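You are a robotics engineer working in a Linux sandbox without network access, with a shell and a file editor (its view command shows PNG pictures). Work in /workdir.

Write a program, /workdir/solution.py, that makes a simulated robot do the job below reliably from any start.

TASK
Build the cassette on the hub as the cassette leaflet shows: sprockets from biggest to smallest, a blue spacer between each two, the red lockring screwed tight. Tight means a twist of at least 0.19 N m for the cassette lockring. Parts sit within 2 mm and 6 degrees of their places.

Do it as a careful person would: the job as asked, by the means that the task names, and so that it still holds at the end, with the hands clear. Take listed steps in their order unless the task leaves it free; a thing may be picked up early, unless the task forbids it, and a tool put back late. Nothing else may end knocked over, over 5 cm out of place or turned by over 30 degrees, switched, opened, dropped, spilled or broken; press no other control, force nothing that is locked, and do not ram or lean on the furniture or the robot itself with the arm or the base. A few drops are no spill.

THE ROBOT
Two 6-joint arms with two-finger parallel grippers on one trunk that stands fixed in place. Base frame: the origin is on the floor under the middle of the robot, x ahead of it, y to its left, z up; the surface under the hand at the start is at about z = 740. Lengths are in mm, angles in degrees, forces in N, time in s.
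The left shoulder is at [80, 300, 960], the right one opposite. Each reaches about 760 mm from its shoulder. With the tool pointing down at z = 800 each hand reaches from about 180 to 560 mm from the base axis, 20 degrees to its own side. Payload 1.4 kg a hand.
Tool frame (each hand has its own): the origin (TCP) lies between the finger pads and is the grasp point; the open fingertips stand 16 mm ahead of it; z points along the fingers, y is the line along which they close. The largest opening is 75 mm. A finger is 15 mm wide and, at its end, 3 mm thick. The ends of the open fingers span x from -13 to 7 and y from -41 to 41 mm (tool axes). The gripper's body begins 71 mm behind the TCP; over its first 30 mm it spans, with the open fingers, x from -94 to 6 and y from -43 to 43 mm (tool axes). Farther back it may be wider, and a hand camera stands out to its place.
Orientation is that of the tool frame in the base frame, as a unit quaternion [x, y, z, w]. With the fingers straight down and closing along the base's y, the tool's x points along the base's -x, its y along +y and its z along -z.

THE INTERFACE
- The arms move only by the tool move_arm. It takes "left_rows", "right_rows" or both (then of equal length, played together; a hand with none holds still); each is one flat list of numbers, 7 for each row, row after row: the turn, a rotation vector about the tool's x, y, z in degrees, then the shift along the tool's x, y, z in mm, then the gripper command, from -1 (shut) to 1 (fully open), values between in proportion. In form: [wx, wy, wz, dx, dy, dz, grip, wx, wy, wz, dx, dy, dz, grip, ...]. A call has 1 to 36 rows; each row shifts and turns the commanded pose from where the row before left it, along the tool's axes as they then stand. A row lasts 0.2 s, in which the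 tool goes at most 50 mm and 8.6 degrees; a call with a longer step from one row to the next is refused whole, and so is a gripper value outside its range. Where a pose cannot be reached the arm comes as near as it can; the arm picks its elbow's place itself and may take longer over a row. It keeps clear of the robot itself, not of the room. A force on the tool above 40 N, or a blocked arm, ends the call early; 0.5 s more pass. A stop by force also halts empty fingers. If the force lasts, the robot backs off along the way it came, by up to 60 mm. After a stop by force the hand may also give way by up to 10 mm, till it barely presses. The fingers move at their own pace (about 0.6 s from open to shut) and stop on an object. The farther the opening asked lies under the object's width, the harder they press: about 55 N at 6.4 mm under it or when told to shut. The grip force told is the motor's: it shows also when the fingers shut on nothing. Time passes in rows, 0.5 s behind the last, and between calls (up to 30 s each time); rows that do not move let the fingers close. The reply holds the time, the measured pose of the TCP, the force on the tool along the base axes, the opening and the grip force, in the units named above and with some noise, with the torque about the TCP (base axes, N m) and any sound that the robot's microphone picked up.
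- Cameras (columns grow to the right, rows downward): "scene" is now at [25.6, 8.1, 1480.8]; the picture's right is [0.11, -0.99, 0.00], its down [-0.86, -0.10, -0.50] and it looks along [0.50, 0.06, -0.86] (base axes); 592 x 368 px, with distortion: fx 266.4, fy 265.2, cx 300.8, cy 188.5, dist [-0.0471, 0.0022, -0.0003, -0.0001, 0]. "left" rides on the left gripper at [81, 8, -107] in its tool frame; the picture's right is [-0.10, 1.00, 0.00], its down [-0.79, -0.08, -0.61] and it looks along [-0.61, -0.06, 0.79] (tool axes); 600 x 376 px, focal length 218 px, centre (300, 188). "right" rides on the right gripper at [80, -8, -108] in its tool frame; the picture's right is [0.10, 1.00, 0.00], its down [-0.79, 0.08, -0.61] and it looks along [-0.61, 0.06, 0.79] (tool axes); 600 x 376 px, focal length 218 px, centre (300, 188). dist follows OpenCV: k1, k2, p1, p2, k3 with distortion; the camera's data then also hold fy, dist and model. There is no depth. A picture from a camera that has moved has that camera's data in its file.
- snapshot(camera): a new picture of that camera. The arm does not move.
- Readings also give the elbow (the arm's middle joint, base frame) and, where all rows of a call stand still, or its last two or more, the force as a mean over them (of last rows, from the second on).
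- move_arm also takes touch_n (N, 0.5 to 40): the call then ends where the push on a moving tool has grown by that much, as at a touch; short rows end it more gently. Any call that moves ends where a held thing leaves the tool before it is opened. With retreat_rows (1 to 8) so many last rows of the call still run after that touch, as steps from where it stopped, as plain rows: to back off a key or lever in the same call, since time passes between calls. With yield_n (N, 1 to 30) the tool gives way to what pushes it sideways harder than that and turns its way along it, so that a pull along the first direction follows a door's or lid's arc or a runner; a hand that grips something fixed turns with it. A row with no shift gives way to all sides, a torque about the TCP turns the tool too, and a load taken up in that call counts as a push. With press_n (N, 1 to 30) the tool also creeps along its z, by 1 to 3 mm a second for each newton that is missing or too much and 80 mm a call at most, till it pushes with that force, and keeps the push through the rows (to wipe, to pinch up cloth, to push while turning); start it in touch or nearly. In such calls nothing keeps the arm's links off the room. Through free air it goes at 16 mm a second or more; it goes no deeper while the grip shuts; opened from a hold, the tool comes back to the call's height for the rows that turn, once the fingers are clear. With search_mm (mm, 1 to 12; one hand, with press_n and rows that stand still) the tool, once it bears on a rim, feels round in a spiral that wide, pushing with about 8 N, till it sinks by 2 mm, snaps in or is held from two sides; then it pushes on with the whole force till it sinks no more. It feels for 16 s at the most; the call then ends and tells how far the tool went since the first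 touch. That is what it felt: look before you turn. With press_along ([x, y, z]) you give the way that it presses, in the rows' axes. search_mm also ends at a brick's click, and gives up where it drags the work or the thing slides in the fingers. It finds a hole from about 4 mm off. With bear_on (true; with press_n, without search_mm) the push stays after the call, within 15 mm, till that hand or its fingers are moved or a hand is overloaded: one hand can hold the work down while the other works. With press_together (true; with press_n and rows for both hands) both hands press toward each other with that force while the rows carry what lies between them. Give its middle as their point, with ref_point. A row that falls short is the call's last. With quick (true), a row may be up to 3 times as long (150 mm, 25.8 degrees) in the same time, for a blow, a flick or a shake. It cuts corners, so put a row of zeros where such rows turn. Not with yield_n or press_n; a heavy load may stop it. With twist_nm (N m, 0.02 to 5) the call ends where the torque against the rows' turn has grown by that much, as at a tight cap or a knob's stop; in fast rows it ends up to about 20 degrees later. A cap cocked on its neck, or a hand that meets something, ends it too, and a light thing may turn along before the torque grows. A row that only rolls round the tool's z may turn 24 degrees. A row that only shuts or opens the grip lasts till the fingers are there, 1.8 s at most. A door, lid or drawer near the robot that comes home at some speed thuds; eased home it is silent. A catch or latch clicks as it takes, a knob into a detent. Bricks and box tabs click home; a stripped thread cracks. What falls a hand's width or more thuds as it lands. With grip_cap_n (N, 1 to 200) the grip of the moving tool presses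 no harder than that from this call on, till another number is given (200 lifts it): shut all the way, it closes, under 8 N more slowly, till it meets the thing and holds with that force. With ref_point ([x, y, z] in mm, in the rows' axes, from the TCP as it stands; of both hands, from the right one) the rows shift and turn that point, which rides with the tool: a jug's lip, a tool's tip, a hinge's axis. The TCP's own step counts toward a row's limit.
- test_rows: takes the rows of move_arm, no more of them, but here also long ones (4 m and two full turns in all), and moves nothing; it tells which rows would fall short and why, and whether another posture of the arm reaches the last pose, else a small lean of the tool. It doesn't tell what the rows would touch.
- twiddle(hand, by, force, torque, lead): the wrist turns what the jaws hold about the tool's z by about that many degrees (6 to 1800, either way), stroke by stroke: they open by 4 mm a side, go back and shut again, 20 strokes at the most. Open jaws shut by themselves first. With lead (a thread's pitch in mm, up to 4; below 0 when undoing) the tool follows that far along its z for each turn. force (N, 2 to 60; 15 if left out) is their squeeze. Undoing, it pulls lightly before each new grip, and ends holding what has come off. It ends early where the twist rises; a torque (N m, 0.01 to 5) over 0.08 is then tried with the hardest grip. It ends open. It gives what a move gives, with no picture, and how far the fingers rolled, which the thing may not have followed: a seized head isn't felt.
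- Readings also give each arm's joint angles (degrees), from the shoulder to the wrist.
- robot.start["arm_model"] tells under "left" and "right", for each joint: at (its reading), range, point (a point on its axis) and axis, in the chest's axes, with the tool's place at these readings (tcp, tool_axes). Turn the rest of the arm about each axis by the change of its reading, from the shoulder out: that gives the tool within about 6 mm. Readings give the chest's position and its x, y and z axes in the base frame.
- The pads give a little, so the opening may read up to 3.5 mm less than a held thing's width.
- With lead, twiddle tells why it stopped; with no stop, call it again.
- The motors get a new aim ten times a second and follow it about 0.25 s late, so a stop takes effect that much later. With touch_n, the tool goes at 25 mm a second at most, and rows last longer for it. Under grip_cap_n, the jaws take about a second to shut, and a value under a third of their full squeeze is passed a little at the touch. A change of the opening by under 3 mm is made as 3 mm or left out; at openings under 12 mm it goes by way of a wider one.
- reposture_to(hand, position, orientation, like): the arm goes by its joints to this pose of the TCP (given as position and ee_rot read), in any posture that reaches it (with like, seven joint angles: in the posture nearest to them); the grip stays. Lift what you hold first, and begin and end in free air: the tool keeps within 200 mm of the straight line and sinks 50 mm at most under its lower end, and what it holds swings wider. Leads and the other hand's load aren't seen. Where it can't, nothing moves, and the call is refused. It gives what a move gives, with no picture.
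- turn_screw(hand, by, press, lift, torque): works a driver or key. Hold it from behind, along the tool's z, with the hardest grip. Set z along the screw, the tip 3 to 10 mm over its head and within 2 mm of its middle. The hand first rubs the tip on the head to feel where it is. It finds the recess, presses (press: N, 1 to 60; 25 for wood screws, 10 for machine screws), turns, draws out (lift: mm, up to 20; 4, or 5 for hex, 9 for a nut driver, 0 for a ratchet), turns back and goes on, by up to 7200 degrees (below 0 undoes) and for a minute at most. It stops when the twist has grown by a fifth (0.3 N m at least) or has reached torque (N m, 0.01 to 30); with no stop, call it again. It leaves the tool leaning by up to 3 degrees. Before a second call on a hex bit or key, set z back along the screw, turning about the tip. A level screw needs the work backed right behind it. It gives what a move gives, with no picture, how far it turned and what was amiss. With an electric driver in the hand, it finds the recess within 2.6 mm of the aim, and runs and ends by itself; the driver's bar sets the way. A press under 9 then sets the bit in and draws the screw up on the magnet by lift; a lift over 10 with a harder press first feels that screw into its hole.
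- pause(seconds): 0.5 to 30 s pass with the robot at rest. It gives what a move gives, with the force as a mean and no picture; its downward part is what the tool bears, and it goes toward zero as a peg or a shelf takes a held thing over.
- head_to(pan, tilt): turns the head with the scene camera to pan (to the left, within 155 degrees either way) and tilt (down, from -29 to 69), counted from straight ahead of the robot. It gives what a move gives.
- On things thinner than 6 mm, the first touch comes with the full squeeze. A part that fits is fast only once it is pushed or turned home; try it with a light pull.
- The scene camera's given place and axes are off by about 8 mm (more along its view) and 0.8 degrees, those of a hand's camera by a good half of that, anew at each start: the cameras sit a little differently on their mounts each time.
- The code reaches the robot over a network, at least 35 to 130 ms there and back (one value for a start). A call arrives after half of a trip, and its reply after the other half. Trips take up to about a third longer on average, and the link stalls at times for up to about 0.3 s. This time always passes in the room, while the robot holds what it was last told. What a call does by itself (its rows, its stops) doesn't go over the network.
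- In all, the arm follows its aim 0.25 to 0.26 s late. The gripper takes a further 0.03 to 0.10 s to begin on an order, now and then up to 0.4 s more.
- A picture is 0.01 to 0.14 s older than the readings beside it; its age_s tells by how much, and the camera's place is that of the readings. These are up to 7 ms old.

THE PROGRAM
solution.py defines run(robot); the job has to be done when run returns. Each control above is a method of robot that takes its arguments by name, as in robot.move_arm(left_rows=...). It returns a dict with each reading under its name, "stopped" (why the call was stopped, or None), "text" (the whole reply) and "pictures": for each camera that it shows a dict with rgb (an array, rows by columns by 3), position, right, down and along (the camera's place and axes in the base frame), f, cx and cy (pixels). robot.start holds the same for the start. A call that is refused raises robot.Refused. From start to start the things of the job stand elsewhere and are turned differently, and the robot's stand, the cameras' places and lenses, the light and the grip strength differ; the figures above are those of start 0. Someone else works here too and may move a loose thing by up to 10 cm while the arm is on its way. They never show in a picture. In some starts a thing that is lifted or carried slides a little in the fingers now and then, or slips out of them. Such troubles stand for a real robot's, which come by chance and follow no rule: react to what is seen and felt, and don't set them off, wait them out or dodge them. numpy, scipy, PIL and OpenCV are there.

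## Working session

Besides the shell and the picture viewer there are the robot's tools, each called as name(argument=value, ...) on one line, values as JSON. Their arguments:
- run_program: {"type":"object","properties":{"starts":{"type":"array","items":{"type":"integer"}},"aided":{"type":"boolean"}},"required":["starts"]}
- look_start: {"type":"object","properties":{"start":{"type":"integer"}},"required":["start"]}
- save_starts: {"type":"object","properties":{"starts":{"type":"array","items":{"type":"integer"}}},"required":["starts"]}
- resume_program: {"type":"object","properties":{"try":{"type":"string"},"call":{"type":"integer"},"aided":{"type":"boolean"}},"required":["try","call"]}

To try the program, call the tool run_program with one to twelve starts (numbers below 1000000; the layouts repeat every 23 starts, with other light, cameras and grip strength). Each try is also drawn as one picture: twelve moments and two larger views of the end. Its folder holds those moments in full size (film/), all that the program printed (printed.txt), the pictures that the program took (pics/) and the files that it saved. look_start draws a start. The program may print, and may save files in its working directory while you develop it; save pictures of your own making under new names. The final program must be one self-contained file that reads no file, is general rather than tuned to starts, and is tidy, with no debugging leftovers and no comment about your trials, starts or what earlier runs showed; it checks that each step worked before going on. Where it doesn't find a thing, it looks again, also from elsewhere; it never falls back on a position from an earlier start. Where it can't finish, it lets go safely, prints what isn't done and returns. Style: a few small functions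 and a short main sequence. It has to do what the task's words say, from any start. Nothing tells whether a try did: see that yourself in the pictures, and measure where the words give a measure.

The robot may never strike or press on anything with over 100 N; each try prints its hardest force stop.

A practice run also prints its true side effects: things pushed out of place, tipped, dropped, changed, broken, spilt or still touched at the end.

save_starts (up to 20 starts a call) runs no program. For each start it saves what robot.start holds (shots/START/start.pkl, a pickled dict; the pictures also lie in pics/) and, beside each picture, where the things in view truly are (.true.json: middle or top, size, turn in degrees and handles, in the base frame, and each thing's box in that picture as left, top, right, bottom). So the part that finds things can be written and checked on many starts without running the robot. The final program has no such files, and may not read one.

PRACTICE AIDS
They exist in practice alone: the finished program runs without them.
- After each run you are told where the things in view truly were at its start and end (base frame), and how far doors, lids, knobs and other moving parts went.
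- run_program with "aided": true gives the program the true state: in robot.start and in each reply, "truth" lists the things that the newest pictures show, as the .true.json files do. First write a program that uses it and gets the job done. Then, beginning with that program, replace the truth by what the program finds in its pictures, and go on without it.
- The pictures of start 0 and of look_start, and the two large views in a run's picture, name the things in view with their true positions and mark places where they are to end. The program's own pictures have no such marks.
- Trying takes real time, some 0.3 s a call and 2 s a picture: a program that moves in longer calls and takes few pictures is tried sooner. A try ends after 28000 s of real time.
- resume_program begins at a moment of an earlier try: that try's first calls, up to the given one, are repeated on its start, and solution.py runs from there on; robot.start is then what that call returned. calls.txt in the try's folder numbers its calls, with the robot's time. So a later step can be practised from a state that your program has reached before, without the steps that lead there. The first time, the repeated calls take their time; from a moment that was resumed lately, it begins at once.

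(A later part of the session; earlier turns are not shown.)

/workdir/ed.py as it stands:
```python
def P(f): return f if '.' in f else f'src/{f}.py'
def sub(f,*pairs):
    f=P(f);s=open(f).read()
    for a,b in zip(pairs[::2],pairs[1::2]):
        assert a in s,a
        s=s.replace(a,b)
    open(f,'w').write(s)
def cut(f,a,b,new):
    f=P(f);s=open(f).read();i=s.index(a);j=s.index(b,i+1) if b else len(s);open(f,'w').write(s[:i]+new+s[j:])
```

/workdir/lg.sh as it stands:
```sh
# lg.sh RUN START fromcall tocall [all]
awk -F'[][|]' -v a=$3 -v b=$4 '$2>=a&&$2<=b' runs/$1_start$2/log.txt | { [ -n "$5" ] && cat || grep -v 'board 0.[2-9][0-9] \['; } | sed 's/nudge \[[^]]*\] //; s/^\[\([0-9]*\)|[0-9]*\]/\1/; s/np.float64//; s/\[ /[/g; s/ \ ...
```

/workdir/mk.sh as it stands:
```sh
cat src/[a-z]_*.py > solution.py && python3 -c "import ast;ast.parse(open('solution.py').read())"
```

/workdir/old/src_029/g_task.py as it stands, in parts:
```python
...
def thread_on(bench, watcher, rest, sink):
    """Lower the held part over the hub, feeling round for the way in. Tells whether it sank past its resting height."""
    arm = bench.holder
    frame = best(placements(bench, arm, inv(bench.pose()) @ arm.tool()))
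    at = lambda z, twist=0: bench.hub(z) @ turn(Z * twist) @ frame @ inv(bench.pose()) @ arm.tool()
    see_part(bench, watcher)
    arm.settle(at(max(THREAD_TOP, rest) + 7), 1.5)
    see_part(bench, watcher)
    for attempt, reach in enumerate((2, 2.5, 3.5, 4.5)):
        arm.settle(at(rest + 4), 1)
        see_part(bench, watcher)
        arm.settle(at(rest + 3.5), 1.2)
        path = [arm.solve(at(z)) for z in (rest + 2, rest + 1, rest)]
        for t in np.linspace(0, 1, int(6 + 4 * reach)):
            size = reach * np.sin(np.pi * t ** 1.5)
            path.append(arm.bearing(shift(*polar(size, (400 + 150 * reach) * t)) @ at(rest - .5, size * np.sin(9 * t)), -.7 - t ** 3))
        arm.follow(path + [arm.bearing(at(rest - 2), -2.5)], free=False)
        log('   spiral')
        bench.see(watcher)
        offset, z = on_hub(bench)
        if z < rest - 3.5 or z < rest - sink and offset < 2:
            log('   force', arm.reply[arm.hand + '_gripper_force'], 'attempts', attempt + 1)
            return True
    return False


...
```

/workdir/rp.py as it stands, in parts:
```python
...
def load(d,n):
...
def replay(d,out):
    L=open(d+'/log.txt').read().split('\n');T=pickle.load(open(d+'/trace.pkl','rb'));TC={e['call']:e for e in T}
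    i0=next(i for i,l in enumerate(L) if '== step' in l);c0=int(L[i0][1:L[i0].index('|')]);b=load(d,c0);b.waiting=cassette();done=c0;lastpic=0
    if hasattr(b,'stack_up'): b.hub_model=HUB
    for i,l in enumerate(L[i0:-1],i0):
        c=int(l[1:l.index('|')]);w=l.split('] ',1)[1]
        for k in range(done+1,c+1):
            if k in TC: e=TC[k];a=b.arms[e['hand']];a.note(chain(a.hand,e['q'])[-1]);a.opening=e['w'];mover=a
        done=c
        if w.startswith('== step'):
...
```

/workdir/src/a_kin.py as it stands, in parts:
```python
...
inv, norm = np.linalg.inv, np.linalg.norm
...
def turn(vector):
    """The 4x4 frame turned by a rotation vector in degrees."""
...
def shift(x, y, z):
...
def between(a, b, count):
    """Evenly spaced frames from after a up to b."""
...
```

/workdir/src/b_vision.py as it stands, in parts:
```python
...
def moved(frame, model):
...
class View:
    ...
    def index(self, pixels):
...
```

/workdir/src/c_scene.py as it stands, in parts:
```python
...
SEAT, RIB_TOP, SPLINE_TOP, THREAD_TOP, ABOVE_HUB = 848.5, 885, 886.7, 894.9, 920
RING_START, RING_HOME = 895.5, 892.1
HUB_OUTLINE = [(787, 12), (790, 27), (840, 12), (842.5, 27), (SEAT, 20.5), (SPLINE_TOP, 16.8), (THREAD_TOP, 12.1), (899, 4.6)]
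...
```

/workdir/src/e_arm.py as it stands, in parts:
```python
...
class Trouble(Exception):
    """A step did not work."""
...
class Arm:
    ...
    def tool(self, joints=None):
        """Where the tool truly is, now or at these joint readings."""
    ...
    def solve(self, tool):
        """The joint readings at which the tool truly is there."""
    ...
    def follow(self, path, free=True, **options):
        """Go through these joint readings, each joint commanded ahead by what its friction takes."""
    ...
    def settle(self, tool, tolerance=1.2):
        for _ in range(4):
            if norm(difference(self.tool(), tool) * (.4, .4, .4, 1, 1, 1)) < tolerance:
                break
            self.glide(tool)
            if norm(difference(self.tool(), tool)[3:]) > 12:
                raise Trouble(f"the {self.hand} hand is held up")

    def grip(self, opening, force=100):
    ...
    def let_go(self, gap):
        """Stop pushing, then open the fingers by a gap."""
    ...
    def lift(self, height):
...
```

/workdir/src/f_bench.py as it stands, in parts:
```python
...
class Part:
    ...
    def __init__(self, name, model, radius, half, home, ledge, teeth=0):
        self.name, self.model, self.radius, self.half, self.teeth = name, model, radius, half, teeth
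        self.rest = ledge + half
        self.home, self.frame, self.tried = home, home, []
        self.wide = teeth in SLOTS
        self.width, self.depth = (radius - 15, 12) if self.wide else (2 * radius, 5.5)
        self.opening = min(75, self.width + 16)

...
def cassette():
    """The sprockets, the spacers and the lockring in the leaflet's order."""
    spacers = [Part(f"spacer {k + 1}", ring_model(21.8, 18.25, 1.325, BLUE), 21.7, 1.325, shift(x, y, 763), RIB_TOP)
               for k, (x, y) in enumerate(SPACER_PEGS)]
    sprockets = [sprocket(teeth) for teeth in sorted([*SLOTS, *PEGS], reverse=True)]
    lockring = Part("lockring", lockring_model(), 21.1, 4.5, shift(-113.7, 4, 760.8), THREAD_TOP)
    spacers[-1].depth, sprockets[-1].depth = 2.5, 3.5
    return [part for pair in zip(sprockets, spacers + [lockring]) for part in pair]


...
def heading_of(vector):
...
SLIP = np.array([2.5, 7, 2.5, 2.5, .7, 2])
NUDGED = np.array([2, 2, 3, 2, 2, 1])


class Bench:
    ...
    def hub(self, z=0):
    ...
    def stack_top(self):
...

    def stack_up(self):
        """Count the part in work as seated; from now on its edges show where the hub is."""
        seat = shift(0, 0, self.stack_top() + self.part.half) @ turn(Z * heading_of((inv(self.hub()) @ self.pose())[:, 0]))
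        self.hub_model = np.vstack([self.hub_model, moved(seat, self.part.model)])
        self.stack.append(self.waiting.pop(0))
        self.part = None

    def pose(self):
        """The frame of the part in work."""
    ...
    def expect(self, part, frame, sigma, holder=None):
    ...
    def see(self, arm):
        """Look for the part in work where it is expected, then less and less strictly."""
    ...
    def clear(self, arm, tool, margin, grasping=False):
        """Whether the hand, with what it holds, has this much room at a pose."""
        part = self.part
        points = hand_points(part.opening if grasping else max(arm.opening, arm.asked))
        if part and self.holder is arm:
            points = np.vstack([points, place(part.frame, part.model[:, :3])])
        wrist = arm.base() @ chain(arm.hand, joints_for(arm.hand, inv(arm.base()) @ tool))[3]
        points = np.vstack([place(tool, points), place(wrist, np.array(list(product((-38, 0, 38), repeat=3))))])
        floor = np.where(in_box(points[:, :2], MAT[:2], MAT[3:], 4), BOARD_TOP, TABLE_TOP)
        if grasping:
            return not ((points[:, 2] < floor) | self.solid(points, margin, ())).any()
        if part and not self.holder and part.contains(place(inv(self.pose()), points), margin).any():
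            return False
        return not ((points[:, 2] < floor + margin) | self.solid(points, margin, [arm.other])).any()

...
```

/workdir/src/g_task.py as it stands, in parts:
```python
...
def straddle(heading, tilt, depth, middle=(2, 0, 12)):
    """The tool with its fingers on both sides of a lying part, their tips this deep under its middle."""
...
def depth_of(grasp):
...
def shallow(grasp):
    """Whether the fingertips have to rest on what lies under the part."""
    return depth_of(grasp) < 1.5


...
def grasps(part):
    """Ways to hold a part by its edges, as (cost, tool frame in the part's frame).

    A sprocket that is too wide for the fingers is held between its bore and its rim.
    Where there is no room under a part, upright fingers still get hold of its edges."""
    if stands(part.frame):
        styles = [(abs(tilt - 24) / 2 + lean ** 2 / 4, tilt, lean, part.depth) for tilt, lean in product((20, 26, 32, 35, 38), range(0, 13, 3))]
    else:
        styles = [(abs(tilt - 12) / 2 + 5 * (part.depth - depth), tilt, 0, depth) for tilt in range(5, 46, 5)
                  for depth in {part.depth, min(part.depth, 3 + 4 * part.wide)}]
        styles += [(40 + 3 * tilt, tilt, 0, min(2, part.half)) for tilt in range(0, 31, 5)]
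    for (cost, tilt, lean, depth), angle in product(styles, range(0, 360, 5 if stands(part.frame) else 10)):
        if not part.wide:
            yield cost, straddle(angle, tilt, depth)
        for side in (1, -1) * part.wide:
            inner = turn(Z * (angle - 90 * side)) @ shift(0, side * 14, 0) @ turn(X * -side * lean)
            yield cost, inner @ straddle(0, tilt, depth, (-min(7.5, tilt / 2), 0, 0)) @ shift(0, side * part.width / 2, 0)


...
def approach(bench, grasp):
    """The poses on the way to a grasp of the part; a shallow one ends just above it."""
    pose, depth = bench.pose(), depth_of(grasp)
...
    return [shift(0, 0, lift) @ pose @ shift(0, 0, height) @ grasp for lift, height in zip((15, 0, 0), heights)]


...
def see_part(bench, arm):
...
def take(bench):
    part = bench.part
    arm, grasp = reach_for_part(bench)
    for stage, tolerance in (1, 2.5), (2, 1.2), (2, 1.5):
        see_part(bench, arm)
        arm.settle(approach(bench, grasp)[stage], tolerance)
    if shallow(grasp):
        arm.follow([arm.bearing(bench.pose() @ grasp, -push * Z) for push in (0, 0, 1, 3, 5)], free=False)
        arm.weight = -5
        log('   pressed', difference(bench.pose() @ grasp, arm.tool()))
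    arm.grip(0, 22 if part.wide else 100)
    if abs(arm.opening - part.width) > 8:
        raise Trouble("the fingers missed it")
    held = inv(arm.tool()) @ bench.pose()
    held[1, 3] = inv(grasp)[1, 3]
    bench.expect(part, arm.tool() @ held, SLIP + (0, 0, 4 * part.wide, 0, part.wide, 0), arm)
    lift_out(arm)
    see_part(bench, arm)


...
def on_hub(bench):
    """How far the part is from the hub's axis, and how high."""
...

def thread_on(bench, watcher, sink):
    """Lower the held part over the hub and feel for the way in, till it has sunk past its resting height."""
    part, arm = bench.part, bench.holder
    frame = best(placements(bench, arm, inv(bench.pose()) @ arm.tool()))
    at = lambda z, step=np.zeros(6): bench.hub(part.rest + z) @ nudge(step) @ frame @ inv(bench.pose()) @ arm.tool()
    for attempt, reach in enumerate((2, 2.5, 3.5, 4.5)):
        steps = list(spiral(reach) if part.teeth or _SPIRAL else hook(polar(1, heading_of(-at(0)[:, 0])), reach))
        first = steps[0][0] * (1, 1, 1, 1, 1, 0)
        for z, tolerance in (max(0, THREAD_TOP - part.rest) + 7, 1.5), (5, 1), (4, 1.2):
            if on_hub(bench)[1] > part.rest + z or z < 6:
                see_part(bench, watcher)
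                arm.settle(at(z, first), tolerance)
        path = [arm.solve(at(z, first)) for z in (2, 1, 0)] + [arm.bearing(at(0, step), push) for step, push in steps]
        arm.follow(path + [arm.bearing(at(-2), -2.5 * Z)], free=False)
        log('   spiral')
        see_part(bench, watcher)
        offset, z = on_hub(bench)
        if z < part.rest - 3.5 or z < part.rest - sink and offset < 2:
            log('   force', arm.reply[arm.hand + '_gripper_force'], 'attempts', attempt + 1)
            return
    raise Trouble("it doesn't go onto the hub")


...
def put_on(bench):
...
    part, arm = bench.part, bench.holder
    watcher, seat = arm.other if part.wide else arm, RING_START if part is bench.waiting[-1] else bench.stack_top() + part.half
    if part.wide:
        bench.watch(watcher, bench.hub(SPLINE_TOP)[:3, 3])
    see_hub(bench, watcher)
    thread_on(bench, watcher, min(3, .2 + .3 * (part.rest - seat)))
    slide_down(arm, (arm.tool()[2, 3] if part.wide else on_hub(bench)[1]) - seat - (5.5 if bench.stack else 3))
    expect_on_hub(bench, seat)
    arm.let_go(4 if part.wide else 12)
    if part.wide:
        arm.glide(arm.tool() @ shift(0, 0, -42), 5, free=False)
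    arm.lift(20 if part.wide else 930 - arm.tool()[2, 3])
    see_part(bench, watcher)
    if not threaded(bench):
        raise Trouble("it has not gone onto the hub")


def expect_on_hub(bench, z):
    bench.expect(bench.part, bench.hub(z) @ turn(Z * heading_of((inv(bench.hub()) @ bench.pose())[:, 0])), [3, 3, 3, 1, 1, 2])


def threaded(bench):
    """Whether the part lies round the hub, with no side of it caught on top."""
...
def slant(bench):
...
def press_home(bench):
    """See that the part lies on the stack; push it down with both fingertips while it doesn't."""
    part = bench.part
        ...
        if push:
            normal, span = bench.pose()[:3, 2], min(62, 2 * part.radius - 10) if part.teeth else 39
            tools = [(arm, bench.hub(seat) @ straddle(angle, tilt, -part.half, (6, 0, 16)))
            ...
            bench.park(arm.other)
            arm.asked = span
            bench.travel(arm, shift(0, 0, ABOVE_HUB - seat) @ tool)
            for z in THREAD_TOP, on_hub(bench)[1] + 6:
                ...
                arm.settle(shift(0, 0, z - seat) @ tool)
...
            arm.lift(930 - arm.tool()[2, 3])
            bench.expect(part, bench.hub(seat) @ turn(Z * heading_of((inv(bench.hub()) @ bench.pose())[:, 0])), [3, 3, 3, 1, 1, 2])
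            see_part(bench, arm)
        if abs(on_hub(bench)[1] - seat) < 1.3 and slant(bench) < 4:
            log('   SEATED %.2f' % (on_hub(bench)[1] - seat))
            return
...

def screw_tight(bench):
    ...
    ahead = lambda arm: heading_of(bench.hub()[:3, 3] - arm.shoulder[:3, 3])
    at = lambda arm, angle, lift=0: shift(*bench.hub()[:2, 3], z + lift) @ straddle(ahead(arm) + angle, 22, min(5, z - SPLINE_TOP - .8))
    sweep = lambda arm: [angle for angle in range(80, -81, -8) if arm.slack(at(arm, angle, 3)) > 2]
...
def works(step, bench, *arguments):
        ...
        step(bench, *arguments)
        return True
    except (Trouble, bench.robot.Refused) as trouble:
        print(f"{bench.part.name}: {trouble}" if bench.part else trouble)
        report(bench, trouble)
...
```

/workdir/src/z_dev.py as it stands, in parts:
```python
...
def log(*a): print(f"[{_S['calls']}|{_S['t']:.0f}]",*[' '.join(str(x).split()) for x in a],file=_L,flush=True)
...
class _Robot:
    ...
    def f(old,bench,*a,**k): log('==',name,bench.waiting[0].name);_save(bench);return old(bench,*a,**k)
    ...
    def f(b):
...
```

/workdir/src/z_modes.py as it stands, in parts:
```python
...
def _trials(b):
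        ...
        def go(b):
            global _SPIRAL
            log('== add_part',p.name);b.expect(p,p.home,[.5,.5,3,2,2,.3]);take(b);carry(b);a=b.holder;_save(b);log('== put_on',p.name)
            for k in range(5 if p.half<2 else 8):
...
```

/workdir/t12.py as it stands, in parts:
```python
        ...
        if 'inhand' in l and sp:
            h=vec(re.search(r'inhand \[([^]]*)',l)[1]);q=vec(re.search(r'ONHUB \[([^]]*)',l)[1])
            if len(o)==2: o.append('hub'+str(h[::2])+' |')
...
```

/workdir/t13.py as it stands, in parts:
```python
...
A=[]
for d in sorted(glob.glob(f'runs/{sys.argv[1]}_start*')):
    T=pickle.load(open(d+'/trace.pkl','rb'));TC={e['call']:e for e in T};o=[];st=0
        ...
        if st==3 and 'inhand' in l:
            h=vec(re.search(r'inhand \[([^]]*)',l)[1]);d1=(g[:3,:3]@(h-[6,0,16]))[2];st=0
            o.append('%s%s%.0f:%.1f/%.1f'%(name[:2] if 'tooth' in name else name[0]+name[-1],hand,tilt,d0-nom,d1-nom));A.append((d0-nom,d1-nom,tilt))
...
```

```bash
cd /workdir; cat > t16.py <<'E'
# t16.py RUN : insertion trials in the (ahead, side) frame
from rp import *
vec=lambda s:np.array(s.split(),float);f=lambda v:','.join('%.1f'%x for x in v)
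for d in sorted(glob.glob(f'runs/{sys.argv[1]}_start*')):
    T=pickle.load(open(d+'/trace.pkl','rb'));TC={e['call']:e for e in T};sp=0;print(d);best_=None
    for l in open(d+'/log.txt'):
        c=int(l[1:l.index('|')])
        if '== add_part' in l: name=l.split()[3][:2]
        if 'OFFSET' in l: off=vec(re.search(r'OFFSET \[([^]]*)',l)[1]);kind=l.split()[-1]
        if l.strip().endswith('] spiral') and 'OFFSET' not in l: sp=c;R=turn(-Z*heading_of(-TC[c]['tool'][:,0]))[:2,:2];before=last
        if 'ONHUB' in l and 'inhand' in l:
            last=(vec(re.search(r'ONHUB \[([^]]*)',l)[1]),vec(re.search(r'tilt \[([^]]*)',l)[1]),vec(re.search(r'inhand \[([^]]*)',l)[1]))
        if 'TRUE' in l and sp:
            t=TC[sp]['tool'];print(f' {sp} {name} {kind[0]} off {f(off)} from {f(R@before[0][:2])} -> {f(R@last[0][:2])} z {last[0][2]:.1f} tilt {f(R@last[1])} h {f(last[2][::2])} tooltilt {np.degrees(np.arcsin(-t[2,0])):.0f}');sp=0
        if 'MISS' in l or 'TROUBLE' in l: print('    ',l.strip()[:170])
E
python3 t16.py 031
```

```text
runs/031_start46
 41 sp h off 1.3,-1.2 from 0.4,-0.3 -> -0.3,-0.2 z 879.1 tilt -2.5,1.6 h 4.3,12.4 tooltilt 25
 51 sp h off -0.9,0.3 from -3.2,0.9 -> -0.1,-0.1 z 880.6 tilt -0.9,-0.6 h 4.5,13.2 tooltilt 24
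 64 sp h off -0.2,-1.3 from -2.7,-0.3 -> -0.5,-0.3 z 878.2 tilt -2.6,1.5 h 4.4,12.1 tooltilt 24
 73 sp h off 1.6,-0.6 from -0.4,-0.6 -> 0.2,-0.1 z 881.8 tilt -0.1,-0.1 h 4.5,13.8 tooltilt 25
 81 sp h off 2.1,-0.8 from -0.5,0.6 -> 0.1,-0.2 z 881.2 tilt -3.5,2.1 h 3.8,12.1 tooltilt 24
 88 sp h off 1.4,-0.4 from -1.4,0.5 -> 2.4,0.5 z 878.5 tilt -0.1,-1.1 h 2.9,16.0 tooltilt 23
 121 lo h off 0.7,-0.8 from -0.6,-0.9 -> 0.3,0.1 z 896.6 tilt -0.2,-0.7 h 3.5,9.9 tooltilt 11
 137 lo h off 0.4,0.3 from -2.7,-1.0 -> -0.3,0.3 z 896.9 tilt 0.1,-1.0 h 3.8,9.7 tooltilt 11
 149 lo h off 1.8,-1.4 from -1.0,-1.7 -> 0.5,-1.9 z 902.3 tilt -0.6,0.1 h 4.0,9.5 tooltilt 12
 157 lo h off 1.1,1.3 from -1.0,1.4 -> -0.1,0.2 z 897.1 tilt 0.0,-0.5 h 4.1,9.6 tooltilt 11
 166 lo h off 2.0,1.1 from 0.0,-0.8 -> -0.1,0.1 z 897.1 tilt -0.5,-0.7 h 4.2,9.9 tooltilt 11
 178 lo h off 1.4,-0.8 from -0.1,-1.1 -> -0.1,0.2 z 897.1 tilt -0.2,-0.4 h 4.4,9.9 tooltilt 11
 191 lo s off 1.6,-0.4 from 0.4,-1.0 -> 2.0,-0.7 z 902.0 tilt -0.0,-0.1 h 4.2,10.1 tooltilt 11
 202 lo s off -0.4,-1.4 from 0.0,-1.4 -> 0.2,0.2 z 896.4 tilt -1.0,-1.7 h 4.0,10.4 tooltilt 11
 215 lo s off -2.1,0.3 from -2.0,-0.6 -> -0.2,0.4 z 896.9 tilt -0.4,-1.4 h 4.3,10.1 tooltilt 10
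 225 lo s off 3.0,-0.4 from 2.4,-2.2 -> 1.9,-0.5 z 902.5 tilt -0.5,0.5 h 4.4,9.9 tooltilt 11
 234 lo s off -1.5,-0.9 from -1.7,0.3 -> -0.5,0.3 z 896.8 tilt 0.0,-0.6 h 4.3,10.1 tooltilt 10
 245 lo h off -1.2,0.5 from -2.4,-0.8 -> 0.0,0.3 z 897.0 tilt -0.7,-1.2 h 4.3,10.3 tooltilt 10
runs/031_start48
 38 sp h off 0.2,1.0 from -0.9,0.9 -> 0.3,0.2 z 878.4 tilt -2.2,1.8 h 4.0,13.2 tooltilt 20
 46 sp h off -2.1,-0.3 from -3.2,-1.1 -> 0.4,0.3 z 880.0 tilt -0.2,1.3 h 4.3,13.8 tooltilt 20
 54 sp h off -0.5,1.3 from -1.8,0.1 -> 0.4,0.2 z 879.8 tilt -0.3,0.6 h 4.3,13.7 tooltilt 20
 63 sp h off 2.1,-0.4 from 0.3,-2.0 -> 0.2,0.2 z 881.4 tilt -0.2,1.0 h 4.3,14.1 tooltilt 20
 74 sp h off 1.2,-1.4 from -0.5,-1.7 -> 0.6,0.4 z 879.7 tilt 0.0,1.8 h 4.1,13.8 tooltilt 19
 84 sp h off 0.1,0.4 from -1.2,-1.1 -> 0.5,0.1 z 879.0 tilt 0.5,2.6 h 4.2,14.3 tooltilt 20
 112 lo h off 1.9,-0.3 from -0.1,-1.0 -> 1.1,-0.1 z 896.1 tilt -0.1,0.4 h 2.2,12.8 tooltilt 30
 124 lo h off 1.3,-0.2 from 0.7,1.0 -> 0.9,-0.2 z 896.3 tilt 0.0,0.6 h 2.0,13.0 tooltilt 29
 135 lo h off 1.6,-0.2 from -0.6,0.9 -> 1.0,-0.1 z 896.3 tilt 0.0,0.4 h 1.7,13.2 tooltilt 29
 146 lo h off 0.2,-0.0 from -2.5,1.7 -> 1.1,-0.1 z 896.3 tilt 0.1,0.5 h 1.6,13.4 tooltilt 28
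 159 lo h off -1.9,-1.2 from -4.6,-2.3 -> 0.1,0.0 z 896.5 tilt 0.2,-0.4 h 2.0,12.7 tooltilt 28
 173 lo s off 2.5,-0.9 from 2.4,-0.6 -> 0.9,-0.2 z 896.3 tilt 0.0,0.4 h 1.5,13.3 tooltilt 27
 186 lo s off -2.5,1.3 from -3.5,-0.3 -> -2.5,-0.2 z 901.0 tilt 0.2,0.1 h 1.5,13.3 tooltilt 27
 197 lo s off 1.7,1.2 from 1.2,0.2 -> 1.0,0.1 z 896.3 tilt 0.2,-0.3 h 1.5,13.3 tooltilt 27
 211 lo s off -1.2,1.2 from -3.8,3.4 -> 1.3,-0.2 z 896.2 tilt 0.0,0.1 h 1.9,13.3 tooltilt 27
 223 lo h off -1.4,1.4 from -2.8,2.4 -> 1.0,-0.4 z 896.0 tilt -0.2,0.1 h 2.0,13.8 tooltilt 26
runs/031_start49
 41 sp h off -2.9,0.4 from -5.1,0.2 -> -0.4,-0.2 z 878.5 tilt 2.9,0.2 h 4.7,14.3 tooltilt 29
 49 sp h off -2.9,-0.8 from 0.4,1.5 -> 0.5,0.0 z 881.6 tilt -0.4,-1.0 h 3.9,14.9 tooltilt 30
 56 sp h off 2.3,1.5 from 2.6,1.0 -> 0.1,0.1 z 881.7 tilt 0.6,0.2 h 4.0,15.0 tooltilt 30
 64 sp h off -1.5,-1.2 from -1.6,0.1 -> 1.7,0.4 z 882.9 tilt 0.6,-0.4 h 3.4,16.0 tooltilt 29
 72 sp h off -1.3,-0.3 from -2.0,1.2 -> 0.8,0.6 z 885.9 tilt -1.8,-2.3 h 3.4,14.7 tooltilt 30
 82 sp h off 1.6,0.4 from -0.1,1.2 -> 0.8,0.1 z 882.4 tilt -0.1,-1.3 h 3.7,15.2 tooltilt 30
 89 sp h off 2.9,0.6 from 0.2,0.6 -> 0.6,-0.1 z 879.1 tilt 2.0,0.3 h 4.2,15.2 tooltilt 30
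     [102|147] MISS [-0.2 1.7 -0.2 18.7 2.7 22.8]
     [102|147] TROUBLE spacer 8 [('go', 1494), ('press_home', 1158), ('settle', 558)] Trouble('the left hand is held up')
     [103|152] MISS [ 2. -1.4 -0.7 -5.2 0.1 -24.2]
runs/031_start52
 42 sp h off 2.8,0.2 from 1.0,0.3 -> 2.1,0.2 z 883.4 tilt -0.9,-0.6 h 2.2,15.5 tooltilt 20
 48 sp h off -0.4,-1.1 from -2.1,-0.1 -> -0.3,0.2 z 879.8 tilt -2.8,-1.5 h 3.7,12.2 tooltilt 20
 58 sp h off -0.8,1.3 from -2.1,1.9 -> 2.1,0.1 z 879.7 tilt -1.9,-0.7 h 2.3,15.6 tooltilt 20
 70 sp h off -2.7,0.6 from -3.4,0.5 -> 1.5,0.1 z 879.1 tilt -2.2,-1.3 h 2.6,14.7 tooltilt 20
 81 sp h off 0.5,-0.9 from -1.0,-0.7 -> 1.7,0.2 z 880.8 tilt -1.7,-0.8 h 2.4,15.1 tooltilt 21
 92 sp h off 1.8,-1.1 from 1.0,-1.4 -> 2.3,0.2 z 878.8 tilt -2.4,-0.4 h 2.0,15.8 tooltilt 20
 102 sp h off 1.1,-0.5 from -1.2,-0.1 -> 2.4,0.2 z 879.1 tilt -2.4,-0.9 h 2.0,15.8 tooltilt 20
 131 lo h off -1.4,0.1 from -2.5,-1.5 -> 0.2,-0.1 z 896.4 tilt -0.1,-0.3 h 1.8,10.6 tooltilt 21
 139 lo h off -2.5,-0.3 from -4.6,-1.3 -> 0.2,-0.1 z 896.3 tilt -0.2,-0.3 h 1.7,10.8 tooltilt 20
 153 lo h off 0.1,0.3 from -0.7,0.1 -> -1.8,0.3 z 897.5 tilt 0.6,-0.1 h 2.8,10.1 tooltilt 26
 167 lo h off -1.2,-0.3 from -0.9,-0.1 -> -0.3,0.0 z 896.3 tilt 0.1,0.2 h 1.8,12.0 tooltilt 33
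 181 lo h off -1.8,0.2 from -4.8,0.3 -> -4.1,0.1 z 896.7 tilt 0.5,0.2 h 2.9,11.7 tooltilt 38
     [189|237] MISS [-0.5 -2.1 -0.5 -7.9 3.2 2.4]
     [190|238] MISS [-0.5 -1.9 -0.4 -8.8 3.3 0.9]
     [191|239] MISS [-0.5 -1.7 -0.1 -7.9 3. 1.3]
     [192|240] MISS [-0.4 -1.9 -0.2 -8.3 3.1 0.9]
 193 lo h off -1.8,0.5 from -8.0,0.5 -> -7.5,-4.2 z 896.7 tilt 0.5,0.2 h 3.9,11.3 tooltilt 43
     [196|247] MISS [-0.6 -1.8 -0.3 -8.3 4.8 -0.6]
     [197|248] MISS [-0.6 -1.9 -0.2 -8.6 4.4 -0.6]
     [198|249] MISS [-0.6 -1.7 -0.2 -8.8 4. -0.4]
     [199|250] MISS [-0.7 -1.7 -0.2 -8.7 4. -0.5]
     [201|253] MISS [-0.6 -2.2 -0.2 -8.4 3. 2.5]
     [202|254] MISS [-0.5 -1.9 -0.2 -9. 1.8 1.2]
     [203|255] MISS [-0.4 -1.7 -0.1 -8.2 2. 1.4]
     [204|256] MISS [-0.4 -1.9 -0. -8.5 2. 1.2]
 205 lo h off -0.3,1.3 from -4.5,-2.6 -> 3.5,2.9 z 906.7 tilt -2.2,1.8 h -1.3,16.1 tooltilt 56
     [208|263] MISS [ 0.7 1.9 0.1 15. -1.6 5.3]
     [208|263] TROUBLE lockring [('thread_on', 1089), ('settle', 558)] Trouble('the left hand is held up')
 223 lo s off 1.4,-0.8 from -2.0,-1.0 -> 2.0,-0.6 z 899.6 tilt -0.7,-0.4 h 0.6,13.5 tooltilt 54
 235 lo s off -0.4,0.4 from 1.1,0.9 -> -8.8,0.0 z 899.7 tilt -0.5,0.1 h 7.0,5.0 tooltilt 54
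 244 lo s off 1.3,1.0 from -0.8,1.6 -> 3.4,-0.8 z 899.8 tilt -0.6,0.3 h -0.3,14.9 tooltilt 54
 255 lo s off -0.0,0.6 from -10.2,0.0 -> -5.9,1.1 z 900.6 tilt 1.9,1.3 h 5.3,7.5 tooltilt 52
     [256|317] TROUBLE lockring [('thread_on', 1098)] Trouble("it doesn't go onto the hub")
 266 lo s off 1.5,1.2 from -5.7,2.4 -> 1.1,-0.6 z 899.0 tilt 1.3,0.1 h 2.1,12.3 tooltilt 53
 272 lo s off -2.4,0.3 from -2.9,0.2 -> 2.2,-0.9 z 898.7 tilt 0.1,-0.3 h 1.2,13.6 tooltilt 54
 284 lo s off 1.2,1.3 from -0.2,1.5 -> 1.7,3.5 z 902.6 tilt -0.2,0.2 h 5.5,7.7 tooltilt 54
 293 lo s off -0.7,-0.1 from 1.0,1.4 -> -4.5,3.4 z 898.8 tilt 0.2,-1.4 h 5.6,7.3 tooltilt 53
     [294|363] TROUBLE lockring [('thread_on', 1098)] Trouble("it doesn't go onto the hub")
 304 lo s off 0.3,0.0 from 1.1,0.5 -> 2.8,2.0 z 901.9 tilt -0.0,-0.3 h 3.9,9.7 tooltilt 54
 311 lo s off -0.5,-0.3 from -0.4,-0.7 -> 4.5,1.9 z 902.2 tilt -0.7,-0.2 h 4.5,8.9 tooltilt 54
 318 lo s off 0.0,-0.4 from -1.8,0.3 -> 5.4,1.9 z 902.0 tilt -0.8,0.2 h 3.5,10.2 tooltilt 54
 328 lo s off 1.7,-0.8 from 0.9,-0.4 -> 4.9,2.1 z 902.4 tilt -0.9,-0.3 h 5.1,8.0 tooltilt 55
     [329|406] TROUBLE lockring [('thread_on', 1098)] Trouble("it doesn't go onto the hub")
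 340 lo h off 2.4,-1.3 from -0.5,-1.8 -> 5.2,-0.5 z 902.4 tilt -1.1,0.3 h 4.9,8.2 tooltilt 55
 347 lo h off -0.3,1.3 from -3.6,0.5 -> 4.1,2.7 z 902.5 tilt -1.8,-0.0 h 5.0,7.9 tooltilt 55
 354 lo h off -0.7,-0.5 from -2.5,-1.2 -> 2.8,1.4 z 902.3 tilt -1.8,-0.1 h 5.9,6.6 tooltilt 55
 363 lo h off 3.0,1.5 from 3.4,1.9 -> 2.7,2.7 z 902.5 tilt -0.9,-0.1 h 4.6,8.2 tooltilt 55
     [364|448] TROUBLE lockring [('go', 1493), ('put_on', 1116), ('thread_on', 1098)] Trouble("it doesn't go onto the hub")
runs/031_start55
 39 sp h off 2.2,-0.2 from 0.1,1.5 -> 1.4,-0.1 z 880.2 tilt 0.0,-0.3 h 2.8,14.9 tooltilt 30
 48 sp h off 1.7,1.0 from -1.3,0.6 -> 0.1,0.0 z 883.6 tilt 0.5,-0.0 h 3.4,13.8 tooltilt 29
 57 sp h off -2.3,-0.7 from -3.3,0.1 -> 0.6,-0.7 z 879.7 tilt -1.3,1.0 h 2.8,13.6 tooltilt 29
 65 sp h off -2.5,-0.9 from -4.6,-1.1 -> -0.4,-0.0 z 880.0 tilt -1.1,-0.2 h 3.5,12.5 tooltilt 29
 78 sp h off -2.6,1.2 from -4.1,-0.5 -> -1.7,-0.4 z 880.2 tilt -0.7,0.9 h 4.2,11.2 tooltilt 29
 86 sp h off -1.4,-1.1 from -3.2,-1.1 -> -1.6,-0.2 z 881.1 tilt -1.4,-0.3 h 4.0,11.2 tooltilt 29
 93 sp h off 0.9,-0.2 from -1.5,-0.2 -> -0.7,-0.4 z 879.9 tilt -0.6,0.9 h 3.8,12.3 tooltilt 29
 141 lo h off -0.7,1.1 from -2.8,-1.4 -> 0.1,-0.1 z 896.6 tilt -0.2,-0.1 h 2.0,9.4 tooltilt 21
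 148 lo h off 2.6,-1.2 from 0.2,-2.0 -> 0.2,-0.1 z 896.4 tilt -0.3,-0.6 h 1.8,9.8 tooltilt 20
 162 lo h off 2.0,-1.5 from -0.4,-0.0 -> -0.6,0.3 z 896.7 tilt 0.3,-0.1 h 2.0,9.8 tooltilt 27
 176 lo h off -2.7,0.4 from -3.1,-0.5 -> -1.4,0.1 z 896.5 tilt 0.2,0.1 h 1.8,10.4 tooltilt 34
     [184|241] MISS [ 0. -1.7 -0.2 -6.2 2. -0.5]
 188 lo h off -1.6,0.5 from -6.3,-0.4 -> -2.0,0.1 z 896.6 tilt 0.4,0.3 h 2.0,10.4 tooltilt 40
 200 lo h off -0.2,1.0 from -12.0,-0.3 -> -1.5,0.3 z 896.3 tilt 0.4,0.3 h 2.2,10.8 tooltilt 45
     [206|267] MISS [-0.5 -1.3 -0.3 -7.5 2.8 -0.1]
     [208|268] MISS [-0.9 -1.9 -0.4 -8.7 5. 0.1]
     [209|270] MISS [-0.7 -1.8 -0.3 -8.7 3.6 -0. ]
     [210|270] MISS [-0.7 -1.8 -0.2 -8.7 3.4 0.1]
     [211|272] MISS [-0.7 -1.8 -0.1 -8.6 3.4 0.1]
 212 lo h off -0.2,1.4 from -8.7,-3.9 -> -4.6,-4.3 z 897.1 tilt -0.5,0.7 h 4.0,8.1 tooltilt 54
     [213|276] TROUBLE lockring [('thread_on', 1098)] Trouble("it doesn't go onto the hub")
     [218|280] MISS [-0.3 -1.6 -0.2 -8.9 3.7 -0.5]
     [219|281] MISS [-0.3 -1.4 -0. -8.4 2.3 -0.3]
     [220|282] MISS [-0.3 -1.4 0.1 -8. 2.3 -0.1]
     [221|283] MISS [-0.3 -1.5 0. -8.1 2.2 -0.1]
     [223|284] MISS [-0.9 -1.1 -0.3 -6.6 4.5 -0.1]
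 227 lo h off -0.5,0.3 from -5.4,-4.7 -> -0.7,-4.6 z 897.2 tilt 0.2,1.2 h 4.2,8.1 tooltilt 53
 239 lo h off 1.3,0.7 from -2.0,-1.6 -> 4.2,2.2 z 896.1 tilt 1.5,0.5 h 1.0,13.5 tooltilt 52
     [244|308] MISS [ 0.1 -1.8 0.3 -10.3 0.8 -0.9]
     [245|309] MISS [ 0.1 -1.7 0.4 -9.7 0.6 -0.9]
     [246|310] MISS [ 0.1 -1.8 0.5 -9.7 0.8 -1. ]
     [247|311] MISS [ 0. -1.6 0.5 -9.5 0.7 -0.6]
     [249|313] MISS [ 0.1 -1.7 0.3 -8.8 0.5 -0.5]
     [250|314] MISS [-0.1 -1.8 0.4 -9.2 1. -0.6]
     [251|315] MISS [-0.2 -1.7 0.3 -9. 1. -0.5]
     [252|316] MISS [-0.2 -1.7 0.3 -8.9 0.9 -0.4]
 253 lo s off 1.3,0.7 from -0.4,0.1 -> 1.5,2.0 z 895.8 tilt 0.8,0.5 h 1.4,12.9 tooltilt 53
     [259|325] MISS [-0.5 4. 0.9 22.5 0.8 3.8]
     [259|325] TROUBLE lockring [('thread_on', 1089), ('settle', 558)] Trouble('the left hand is held up')
     [263|329] MISS [-0. 2.1 0.6 13.7 1.1 3.5]
     [263|329] TROUBLE lockring [('thread_on', 1089), ('settle', 558)] Trouble('the left hand is held up')
     [267|332] MISS [ 0.1 1.7 -0.2 13.1 1.5 2.4]
     [267|332] TROUBLE lockring [('go', 1493), ('put_on', 1116), ('thread_on', 1089), ('settle', 558)] Trouble('the left hand is held up')
```

```bash
cd /workdir && sh lg.sh 031 49 89 103 all | cut -c1-140; grep -h SEATED runs/03[01]*/log.txt | awk '{printf $3" "}'; python3 ov.py runs/031_start49 5 70 96r 96
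```

```text
89 spiral
90 pic90 r board 0.71 [0.5 0.2 0.1] hub 0.51 [0.2 0.2 0.2]
90 part 0.41 ONHUB [0.9 1.3 878.8] tilt [0.6 0.9] phase 19.9 inhand [3.5 0.6 16.] [0.9 1.1 -1.3]
90 part 0.42 ONHUB [0.7 0.8 878.9] tilt [0.9 1.5] phase 19.9 inhand [3.9 0.5 15.7] [1.1 1.7 -1.3]
90 part 0.43 ONHUB [0.5 0.4 879.1] tilt [1.1 1.7] phase 19.7 inhand [4.2 0.3 15.2] [1.1 2. -1.2]
90 TRUE ([461.0, 52.0, 882.0], -44.0, 1)
90 force 53.7 attempts 1
91 down [-0.4 0.3 3.]
92 down [0.2 -0.5 0.3]
94 grip (53.4,) -> 53.3 0.1 q [40. 47. 52. 54. 4. -2.]
96 pic96 r board 0.68 [-1. 0.5 -0.5] hub 0.59 [0.2 0.7 0.7]
96 part 0.36 ONHUB [-0.7 -0.7 848.] tilt [1.3 2.8] phase 19.8
96 part 0.35 ONHUB [-0.6 -0.6 848.7] tilt [-0.4 1.1] phase 19.8
96 part 0.38 ONHUB [-0.6 -0.6 847.8] tilt [1.4 3.4] phase 19.8
96 TRUE ([461.0, 52.0, 850.0], -44.0, 0)
96 travel r rise 0 21
97 travel l rise 0 20
99 pic99 l board 0.58 [-5.7 -1.3 -1.4] hub 0.48 [0.2 0.4 0.3]
100 settle l 1 [-0.1 0.4 0.8] lag [-0. -0.1 0. -0.1 0.3 -0.1]
101 pic101 l board 0.56 [-1.5 -2.5 -0.1] hub 0.54 [0.3 -0.1 0.5]
102 MISS [-0.2 1.7 -0.2 18.7 2.7 22.8]
102 TROUBLE spacer 8 [('go', 1494), ('press_home', 1158), ('settle', 558)] Trouble('the left hand is held up')
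102 DONE
102 travel l rise 40 23
103 MISS [2. -1.4 -0.7 -5.2 0.1 -24.2]
103 END real 368 cpu 29
-0.08 -0.31 0.36 0.16 -0.66 -0.82 -1.14 -1.01 0.01 -0.46 -0.78 1.17 
```

```bash
cd /workdir
python3 - <<'E'
from ed import *
sub('g_task',' or _SPIRAL','','''        see_part(bench, watcher)
        offset, z = on_hub(bench)
        if z < part.rest - 3.5 or z < part.rest - sink and offset < 2:''','''        bench.see(watcher)
        if threaded(bench):''',
'def thread_on(bench, watcher, sink)','def thread_on(bench, watcher)','thread_on(bench, watcher, min(3, .2 + .3 * (part.rest - seat)))','thread_on(bench, watcher)',
'''watcher, seat = arm.other if part.wide else arm, RING_START if part is bench.waiting[-1] else bench.stack_top() + part.half''','''watcher, seat = arm.other if part.wide else arm, bench.seat()''',
'''    offset, z = on_hub(bench)
    highest = z + 18 * np.sin(np.radians(max(0, slant(bench) - 2)))
    return not bench.holder and offset < 5 and bench.stack_top() - 2 < highest < bench.part.rest - 1.2
''','''    (offset, z), rest = on_hub(bench), bench.part.rest
    highest = z + 18 * np.sin(np.radians(max(0, slant(bench) - 2.5)))
    return offset < 5 and slant(bench) < 20 and bench.seat() - 4 < highest < rest - min(2.5, .6 + .2 * (rest - bench.seat()))
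''','''    if not threaded(bench):
        if not bench.holder and''','''    if bench.holder or not threaded(bench):
        if not bench.holder and''',
'''    part = bench.part
    seat = bench.stack_top() + part.half
    for push''','''    part, seat = bench.part, bench.seat()
    for push''',
'if part.teeth else 39','if part.teeth else 38','            arm.asked = span\n','            arm.asked = span + 10\n',
'''            arm.follow([arm.solve(frame) for frame in between(arm.tool(), tool, 8)]''','''            arm.grip(span)
            arm.follow([arm.solve(frame) for frame in between(arm.tool(), tool, 8)]''',
'''            arm.lift(930 - arm.tool()[2, 3])
            bench.expect(part, bench.hub(seat) @ turn(Z * heading_of((inv(bench.hub()) @ bench.pose())[:, 0])), [3, 3, 3, 1, 1, 2])
''','''            arm.let_go(10)
            arm.lift(930 - arm.tool()[2, 3])
            expect_on_hub(bench)
''','expect_on_hub(bench, seat)','expect_on_hub(bench)',
'if abs(on_hub(bench)[1] - seat) < 1.3 and slant(bench) < 4:','if on_hub(bench)[1] < seat + 1.8 and slant(bench) < 5:',
"log('   SEATED %.2f' % (on_hub(bench)[1] - seat))","log('   SEATED %.2f %.1f' % (on_hub(bench)[1] - seat, slant(bench)))",
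'''def expect_on_hub(bench, z):
    bench.expect(bench.part, bench.hub(z) @ turn(Z * heading_of((inv(bench.hub()) @ bench.pose())[:, 0])), [3, 3, 3, 1, 1, 2])


''','','expect_on_hub(bench)','bench.expect(part, bench.seated(), RELEASED)')
sub('f_bench','''    def stack_up(self):
        """Count the part in work as seated; from now on its edges show where the hub is."""
        seat = shift(0, 0, self.stack_top() + self.part.half) @ turn(Z * heading_of((inv(self.hub()) @ self.pose())[:, 0]))
        self.hub_model = np.vstack([self.hub_model, moved(seat, self.part.model)])
''','''    def seat(self):
        """The height to which the part in work slides down the hub."""
        return RING_START if self.part is self.waiting[-1] else self.stack_top() + self.part.half

    def seated(self):
        return self.hub(self.seat()) @ turn(Z * heading_of((inv(self.hub()) @ self.pose())[:, 0]))

    def stack_up(self):
        """Count the part in work as seated; from now on its edges show where the hub is."""
        self.hub_model = np.vstack([self.hub_model, moved(inv(self.hub()) @ self.seated(), self.part.model)])
''','760.8), THREAD_TOP)','760.8), THREAD_TOP + 1)','NUDGED = np.array([2, 2, 3, 2, 2, 1])','NUDGED = np.array([2, 2, 3, 2, 2, 1])\nRELEASED = np.array([3, 3, 3, 1, 1, 2])')
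sub('c_scene','895.5, 892.1','896.2, 892.1')
E
echo '_MODES={}' > src/z_modes.py; sed -n '/^def thread_on/,/^def screw_tight/p' src/g_task.py; python3 - <<'E'
import glob,re,numpy as np
vec=lambda s:np.array(s.split(),float)
# held 13T / 14T right after the spiral in run 029, and slant of wide ones
for nm in('13-','14-','17-'):
  o=[]
  for d in sorted(glob.glob('/workdir/runs/029_start*')):
    on=sp=0
    for l in open(d+'/log.txt'):
        if '== add_part' in l: on=nm in l
        if on and 'spiral' in l: sp=1
        if on and sp and 'ONHUB' in l: o.append('%.1f/%.0f'%(vec(re.search(r'ONHUB \[([^]]*)',l)[1])[2],np.linalg.norm(vec(re.search(r'tilt \[([^]]*)',l)[1]))));sp=0
  print(nm,*o)
E
```

```text
def thread_on(bench, watcher):
    """Lower the held part over the hub and feel for the way in, till it has sunk past its resting height."""
    part, arm = bench.part, bench.holder
    frame = best(placements(bench, arm, inv(bench.pose()) @ arm.tool()))
    at = lambda z, step=np.zeros(6): bench.hub(part.rest + z) @ nudge(step) @ frame @ inv(bench.pose()) @ arm.tool()
    for attempt, reach in enumerate((2, 2.5, 3.5, 4.5)):
        steps = list(spiral(reach) if part.teeth else hook(polar(1, heading_of(-at(0)[:, 0])), reach))
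        first = steps[0][0] * (1, 1, 1, 1, 1, 0)
        for z, tolerance in (max(0, THREAD_TOP - part.rest) + 7, 1.5), (5, 1), (4, 1.2):
            if on_hub(bench)[1] > part.rest + z or z < 6:
                see_part(bench, watcher)
                arm.settle(at(z, first), tolerance)
        path = [arm.solve(at(z, first)) for z in (2, 1, 0)] + [arm.bearing(at(0, step), push) for step, push in steps]
        arm.follow(path + [arm.bearing(at(-2), -2.5 * Z)], free=False)
        log('   spiral')
        bench.see(watcher)
        if threaded(bench):
            log('   force', arm.reply[arm.hand + '_gripper_force'], 'attempts', attempt + 1)
            return
    raise Trouble("it doesn't go onto the hub")


def slide_down(arm, drop):
    down = shift(0, 0, -drop) @ arm.tool()
    for push in range(4):
        if arm.tool()[2, 3] > down[2, 3] + 1.5:
            arm.follow([arm.bearing(tool, -.5 * push * Z) for tool in between(arm.tool(), down, 3 if push else 7)], free=False)
            log('   down', (arm.tool() - down)[:3, 3])


def put_on(bench):
    """Slide the held part onto the hub and let it go. A hand that pinches can't see it, so the other one watches."""
    part, arm = bench.part, bench.holder
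    watcher, seat = arm.other if part.wide else arm, bench.seat()
    if part.wide:
        bench.watch(watcher, bench.hub(SPLINE_TOP)[:3, 3])
    see_hub(bench, watcher)
    thread_on(bench, watcher)
    slide_down(arm, (arm.tool()[2, 3] if part.wide else on_hub(bench)[1]) - seat - (5.5 if bench.stack else 3))
    bench.expect(part, bench.seated(), RELEASED)
    arm.let_go(4 if part.wide else 12)
    if part.wide:
        arm.glide(arm.tool() @ shift(0, 0, -42), 5, free=False)
    arm.lift(20 if part.wide else 930 - arm.tool()[2, 3])
    see_part(bench, watcher)
    if not threaded(bench):
        raise Trouble("it has not gone onto the hub")


def threaded(bench):
    """Whether the part lies round the hub, with no side of it caught on top."""
    (offset, z), rest = on_hub(bench), bench.part.rest
    highest = z + 18 * np.sin(np.radians(max(0, slant(bench) - 2.5)))
    return offset < 5 and slant(bench) < 20 and bench.seat() - 4 < highest < rest - min(2.5, .6 + .2 * (rest - bench.seat()))


def slant(bench):
    return np.degrees(np.arccos(bench.pose()[2, 2].clip(-1, 1)))


def press_home(bench):
    """See that the part lies on the stack; push it down with both fingertips while it doesn't."""
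    part, seat = bench.part, bench.seat()
    for push in 0, 4, 8:
        if push:
            normal, span = bench.pose()[:3, 2], min(62, 2 * part.radius - 10) if part.teeth else 38
            tools = [(arm, bench.hub(seat) @ straddle(angle, tilt, -part.half, (6, 0, 16)))
                     for arm, angle, tilt in product(bench.arms.values(), range(0, 360, 10), range(10, 41, 10))]
            arm, tool = best((strain(arm, shift(0, 0, ABOVE_HUB - seat) @ tool, tool) - 200 * abs(normal @ tool[:3, 1]), (arm, tool)) for arm, tool in tools)
            bench.park(arm.other)
            arm.asked = span + 10
            bench.travel(arm, shift(0, 0, ABOVE_HUB - seat) @ tool)
            for z in THREAD_TOP, on_hub(bench)[1] + 6:
                bench.look(arm)
                arm.settle(shift(0, 0, z - seat) @ tool)
            arm.grip(span)
            arm.follow([arm.solve(frame) for frame in between(arm.tool(), tool, 8)] + [arm.bearing(tool, -push * Z)], free=False)
            arm.let_go(10)
            arm.lift(930 - arm.tool()[2, 3])
            bench.expect(part, bench.seated(), RELEASED)
            see_part(bench, arm)
        if on_hub(bench)[1] < seat + 1.8 and slant(bench) < 5:
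            log('   SEATED %.2f %.1f' % (on_hub(bench)[1] - seat, slant(bench)))
            return
    raise Trouble("it doesn't slide down to its place")


def screw_tight(bench):
13- 886.8/0 886.8/1 887.4/0 887.3/1 887.2/1 887.0/0 887.2/1 887.0/1 887.0/1 886.8/0 886.6/0 886.5/1 887.4/0 887.5/0 887.7/0 887.9/0 886.7/0 886.9/1 886.9/0 887.1/0 886.8/1 885.9/0 886.0/0 887.3/1 887.1/1 887.3/0 887.3/0 887.2/0 887.7/0 887.4/0 887.7/1 887.4/0 887.3/0 887.5/1 887.3/0
14- 885.7/0 884.9/0 884.8/0 885.6/0 884.8/1 883.8/0 884.3/1 883.5/0 884.5/0 885.1/0 884.9/0 884.6/0
17- 885.8/4 880.5/5 875.6/4 876.2/3 879.2/3 876.1/2 874.8/4 874.3/4 874.6/3 876.4/4 877.2/4 876.8/3 878.9/5
```

```bash
cd /workdir
python3 - <<'E'
from ed import *
sub('f_bench','(2 * radius, 5.5)','(2 * radius, 3.5)','= 2.5, 3.5','= .8, 1.5','(points[:, 2] < floor) |','(points[:, 2] < floor + 1.9) |')
sub('g_task','for depth in {part.depth, min(part.depth, 3 + 4 * part.wide)}]','for depth in {part.depth, min(part.depth, 7)}]','min(2, part.half))','min(1.5, part.half - 2))',
'depth_of(grasp) < 1.5','depth_of(grasp) < 0','heights = depth + 15, depth + 4, 3.5 * shallow(grasp)','heights = depth + 15, depth + bench.part.half + 3 + 2 * (depth < 4), 3.5 * shallow(grasp)',
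'z - SPLINE_TOP - .8','z - SPLINE_TOP - 1.8','straddle(angle, tilt, -part.half, (6, 0, 16))','straddle(angle, tilt, -part.half - 2, (6, 0, 16))',
'''feel for the way in, till it has sunk past its resting height."""''','''feel for the way in. Tells whether it sank past its resting height."""''',
'''            return
    raise Trouble("it doesn't go onto the hub")
''','''            return True
    return False
''','''    thread_on(bench, watcher)
''','''    room_to_sink = part.rest - seat > 4
    if not thread_on(bench, watcher) and room_to_sink:
        raise Trouble("it doesn't go onto the hub")
''')
sub('e_arm','[3:]) > 12:','[3:]) > 16:')
E
sh mk.sh; cat plan.py | head -40; timeout 500 python3 plan.py 0 2>&1 | tail -30 | cut -c1-200
```

```text
from dev import *
import dev,os;dev.log=lambda *a:None
def fake(s):
    r=type('R',(),{})();r.start=pickle.load(open(f'shots/{s}/start.pkl','rb'));x,y,a=LAY[s]
    b=Bench(r)
    for arm in b.arms.values(): arm.shoulder=inv(shift(x,y,0)@turn(Z*a))@arm.shoulder
    for arm in b.arms.values(): arm.note(chain(arm.hand,[SIDE[arm.hand]*20,0,90,70,0,0])[-1])
    return b
if __name__=='__main__':
  out=[]
  def fo(self,path,**k):
      d=abs(np.diff([self.joints,*path],axis=0)).max();self.note(chain(self.hand,in_range(path[-1]))[-1]);self.opening=self.asked or (1.6 if self.opening==24 or self.opening<2 else b.part.width)
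      if d>14: out.append('JUMP%d'%d)
  Arm.follow=fo;Bench.see=Bench.look=lambda *a:True
  def lg(*a):
      if 'travel' in a[0] and a[3]>60: out.append(f'{a[1]}{a[3]}')
      if 'plan' in a[0] and len(a)>3: q=a[4];out.append(a[1][0].upper()+'t%.0fl%.0f'%tuple(abs(a[2]))+'k%.0f'%np.minimum((q-LIMITS[:,0])*(1,1,.4,1,1,1),LIMITS[:,1]-q).min())
  dev.log=lg
  for s in map(int,sys.argv[1:]):
    b=fake(s);t=time.time();out=[]
    while b.waiting:
        p=b.waiting[0];b.expect(p,p.frame,np.ones(6))
        if p.wide or os.environ.get('ALL'):
          out.append('| '+(str(p.teeth) if p.teeth else p.name[0]))
          try:
            take(b);carry(b)
            if p.wide: pinch(b);b.watch(b.holder.other,b.hub(SPLINE_TOP)[:3,3])
          except Trouble as e: out.append(f'!!{e}')
        b.expect(p,b.hub(b.stack_top()+1),SLIP);b.stack_up()
    print(s,' '.join(out),round(time.time()-t),flush=True)
0 | 28 Lt32l3k9 l80 | 25 Lt35l3k3 | 23 Rt32l3k11 | 21 Rt38l6k10 | 19 Lt38l6k10 | 17 Rt38l3k11 r80 36
```

```bash
cd /workdir && cp -r src old/src_032 && sh mk.sh
```

```text
(no output)
```

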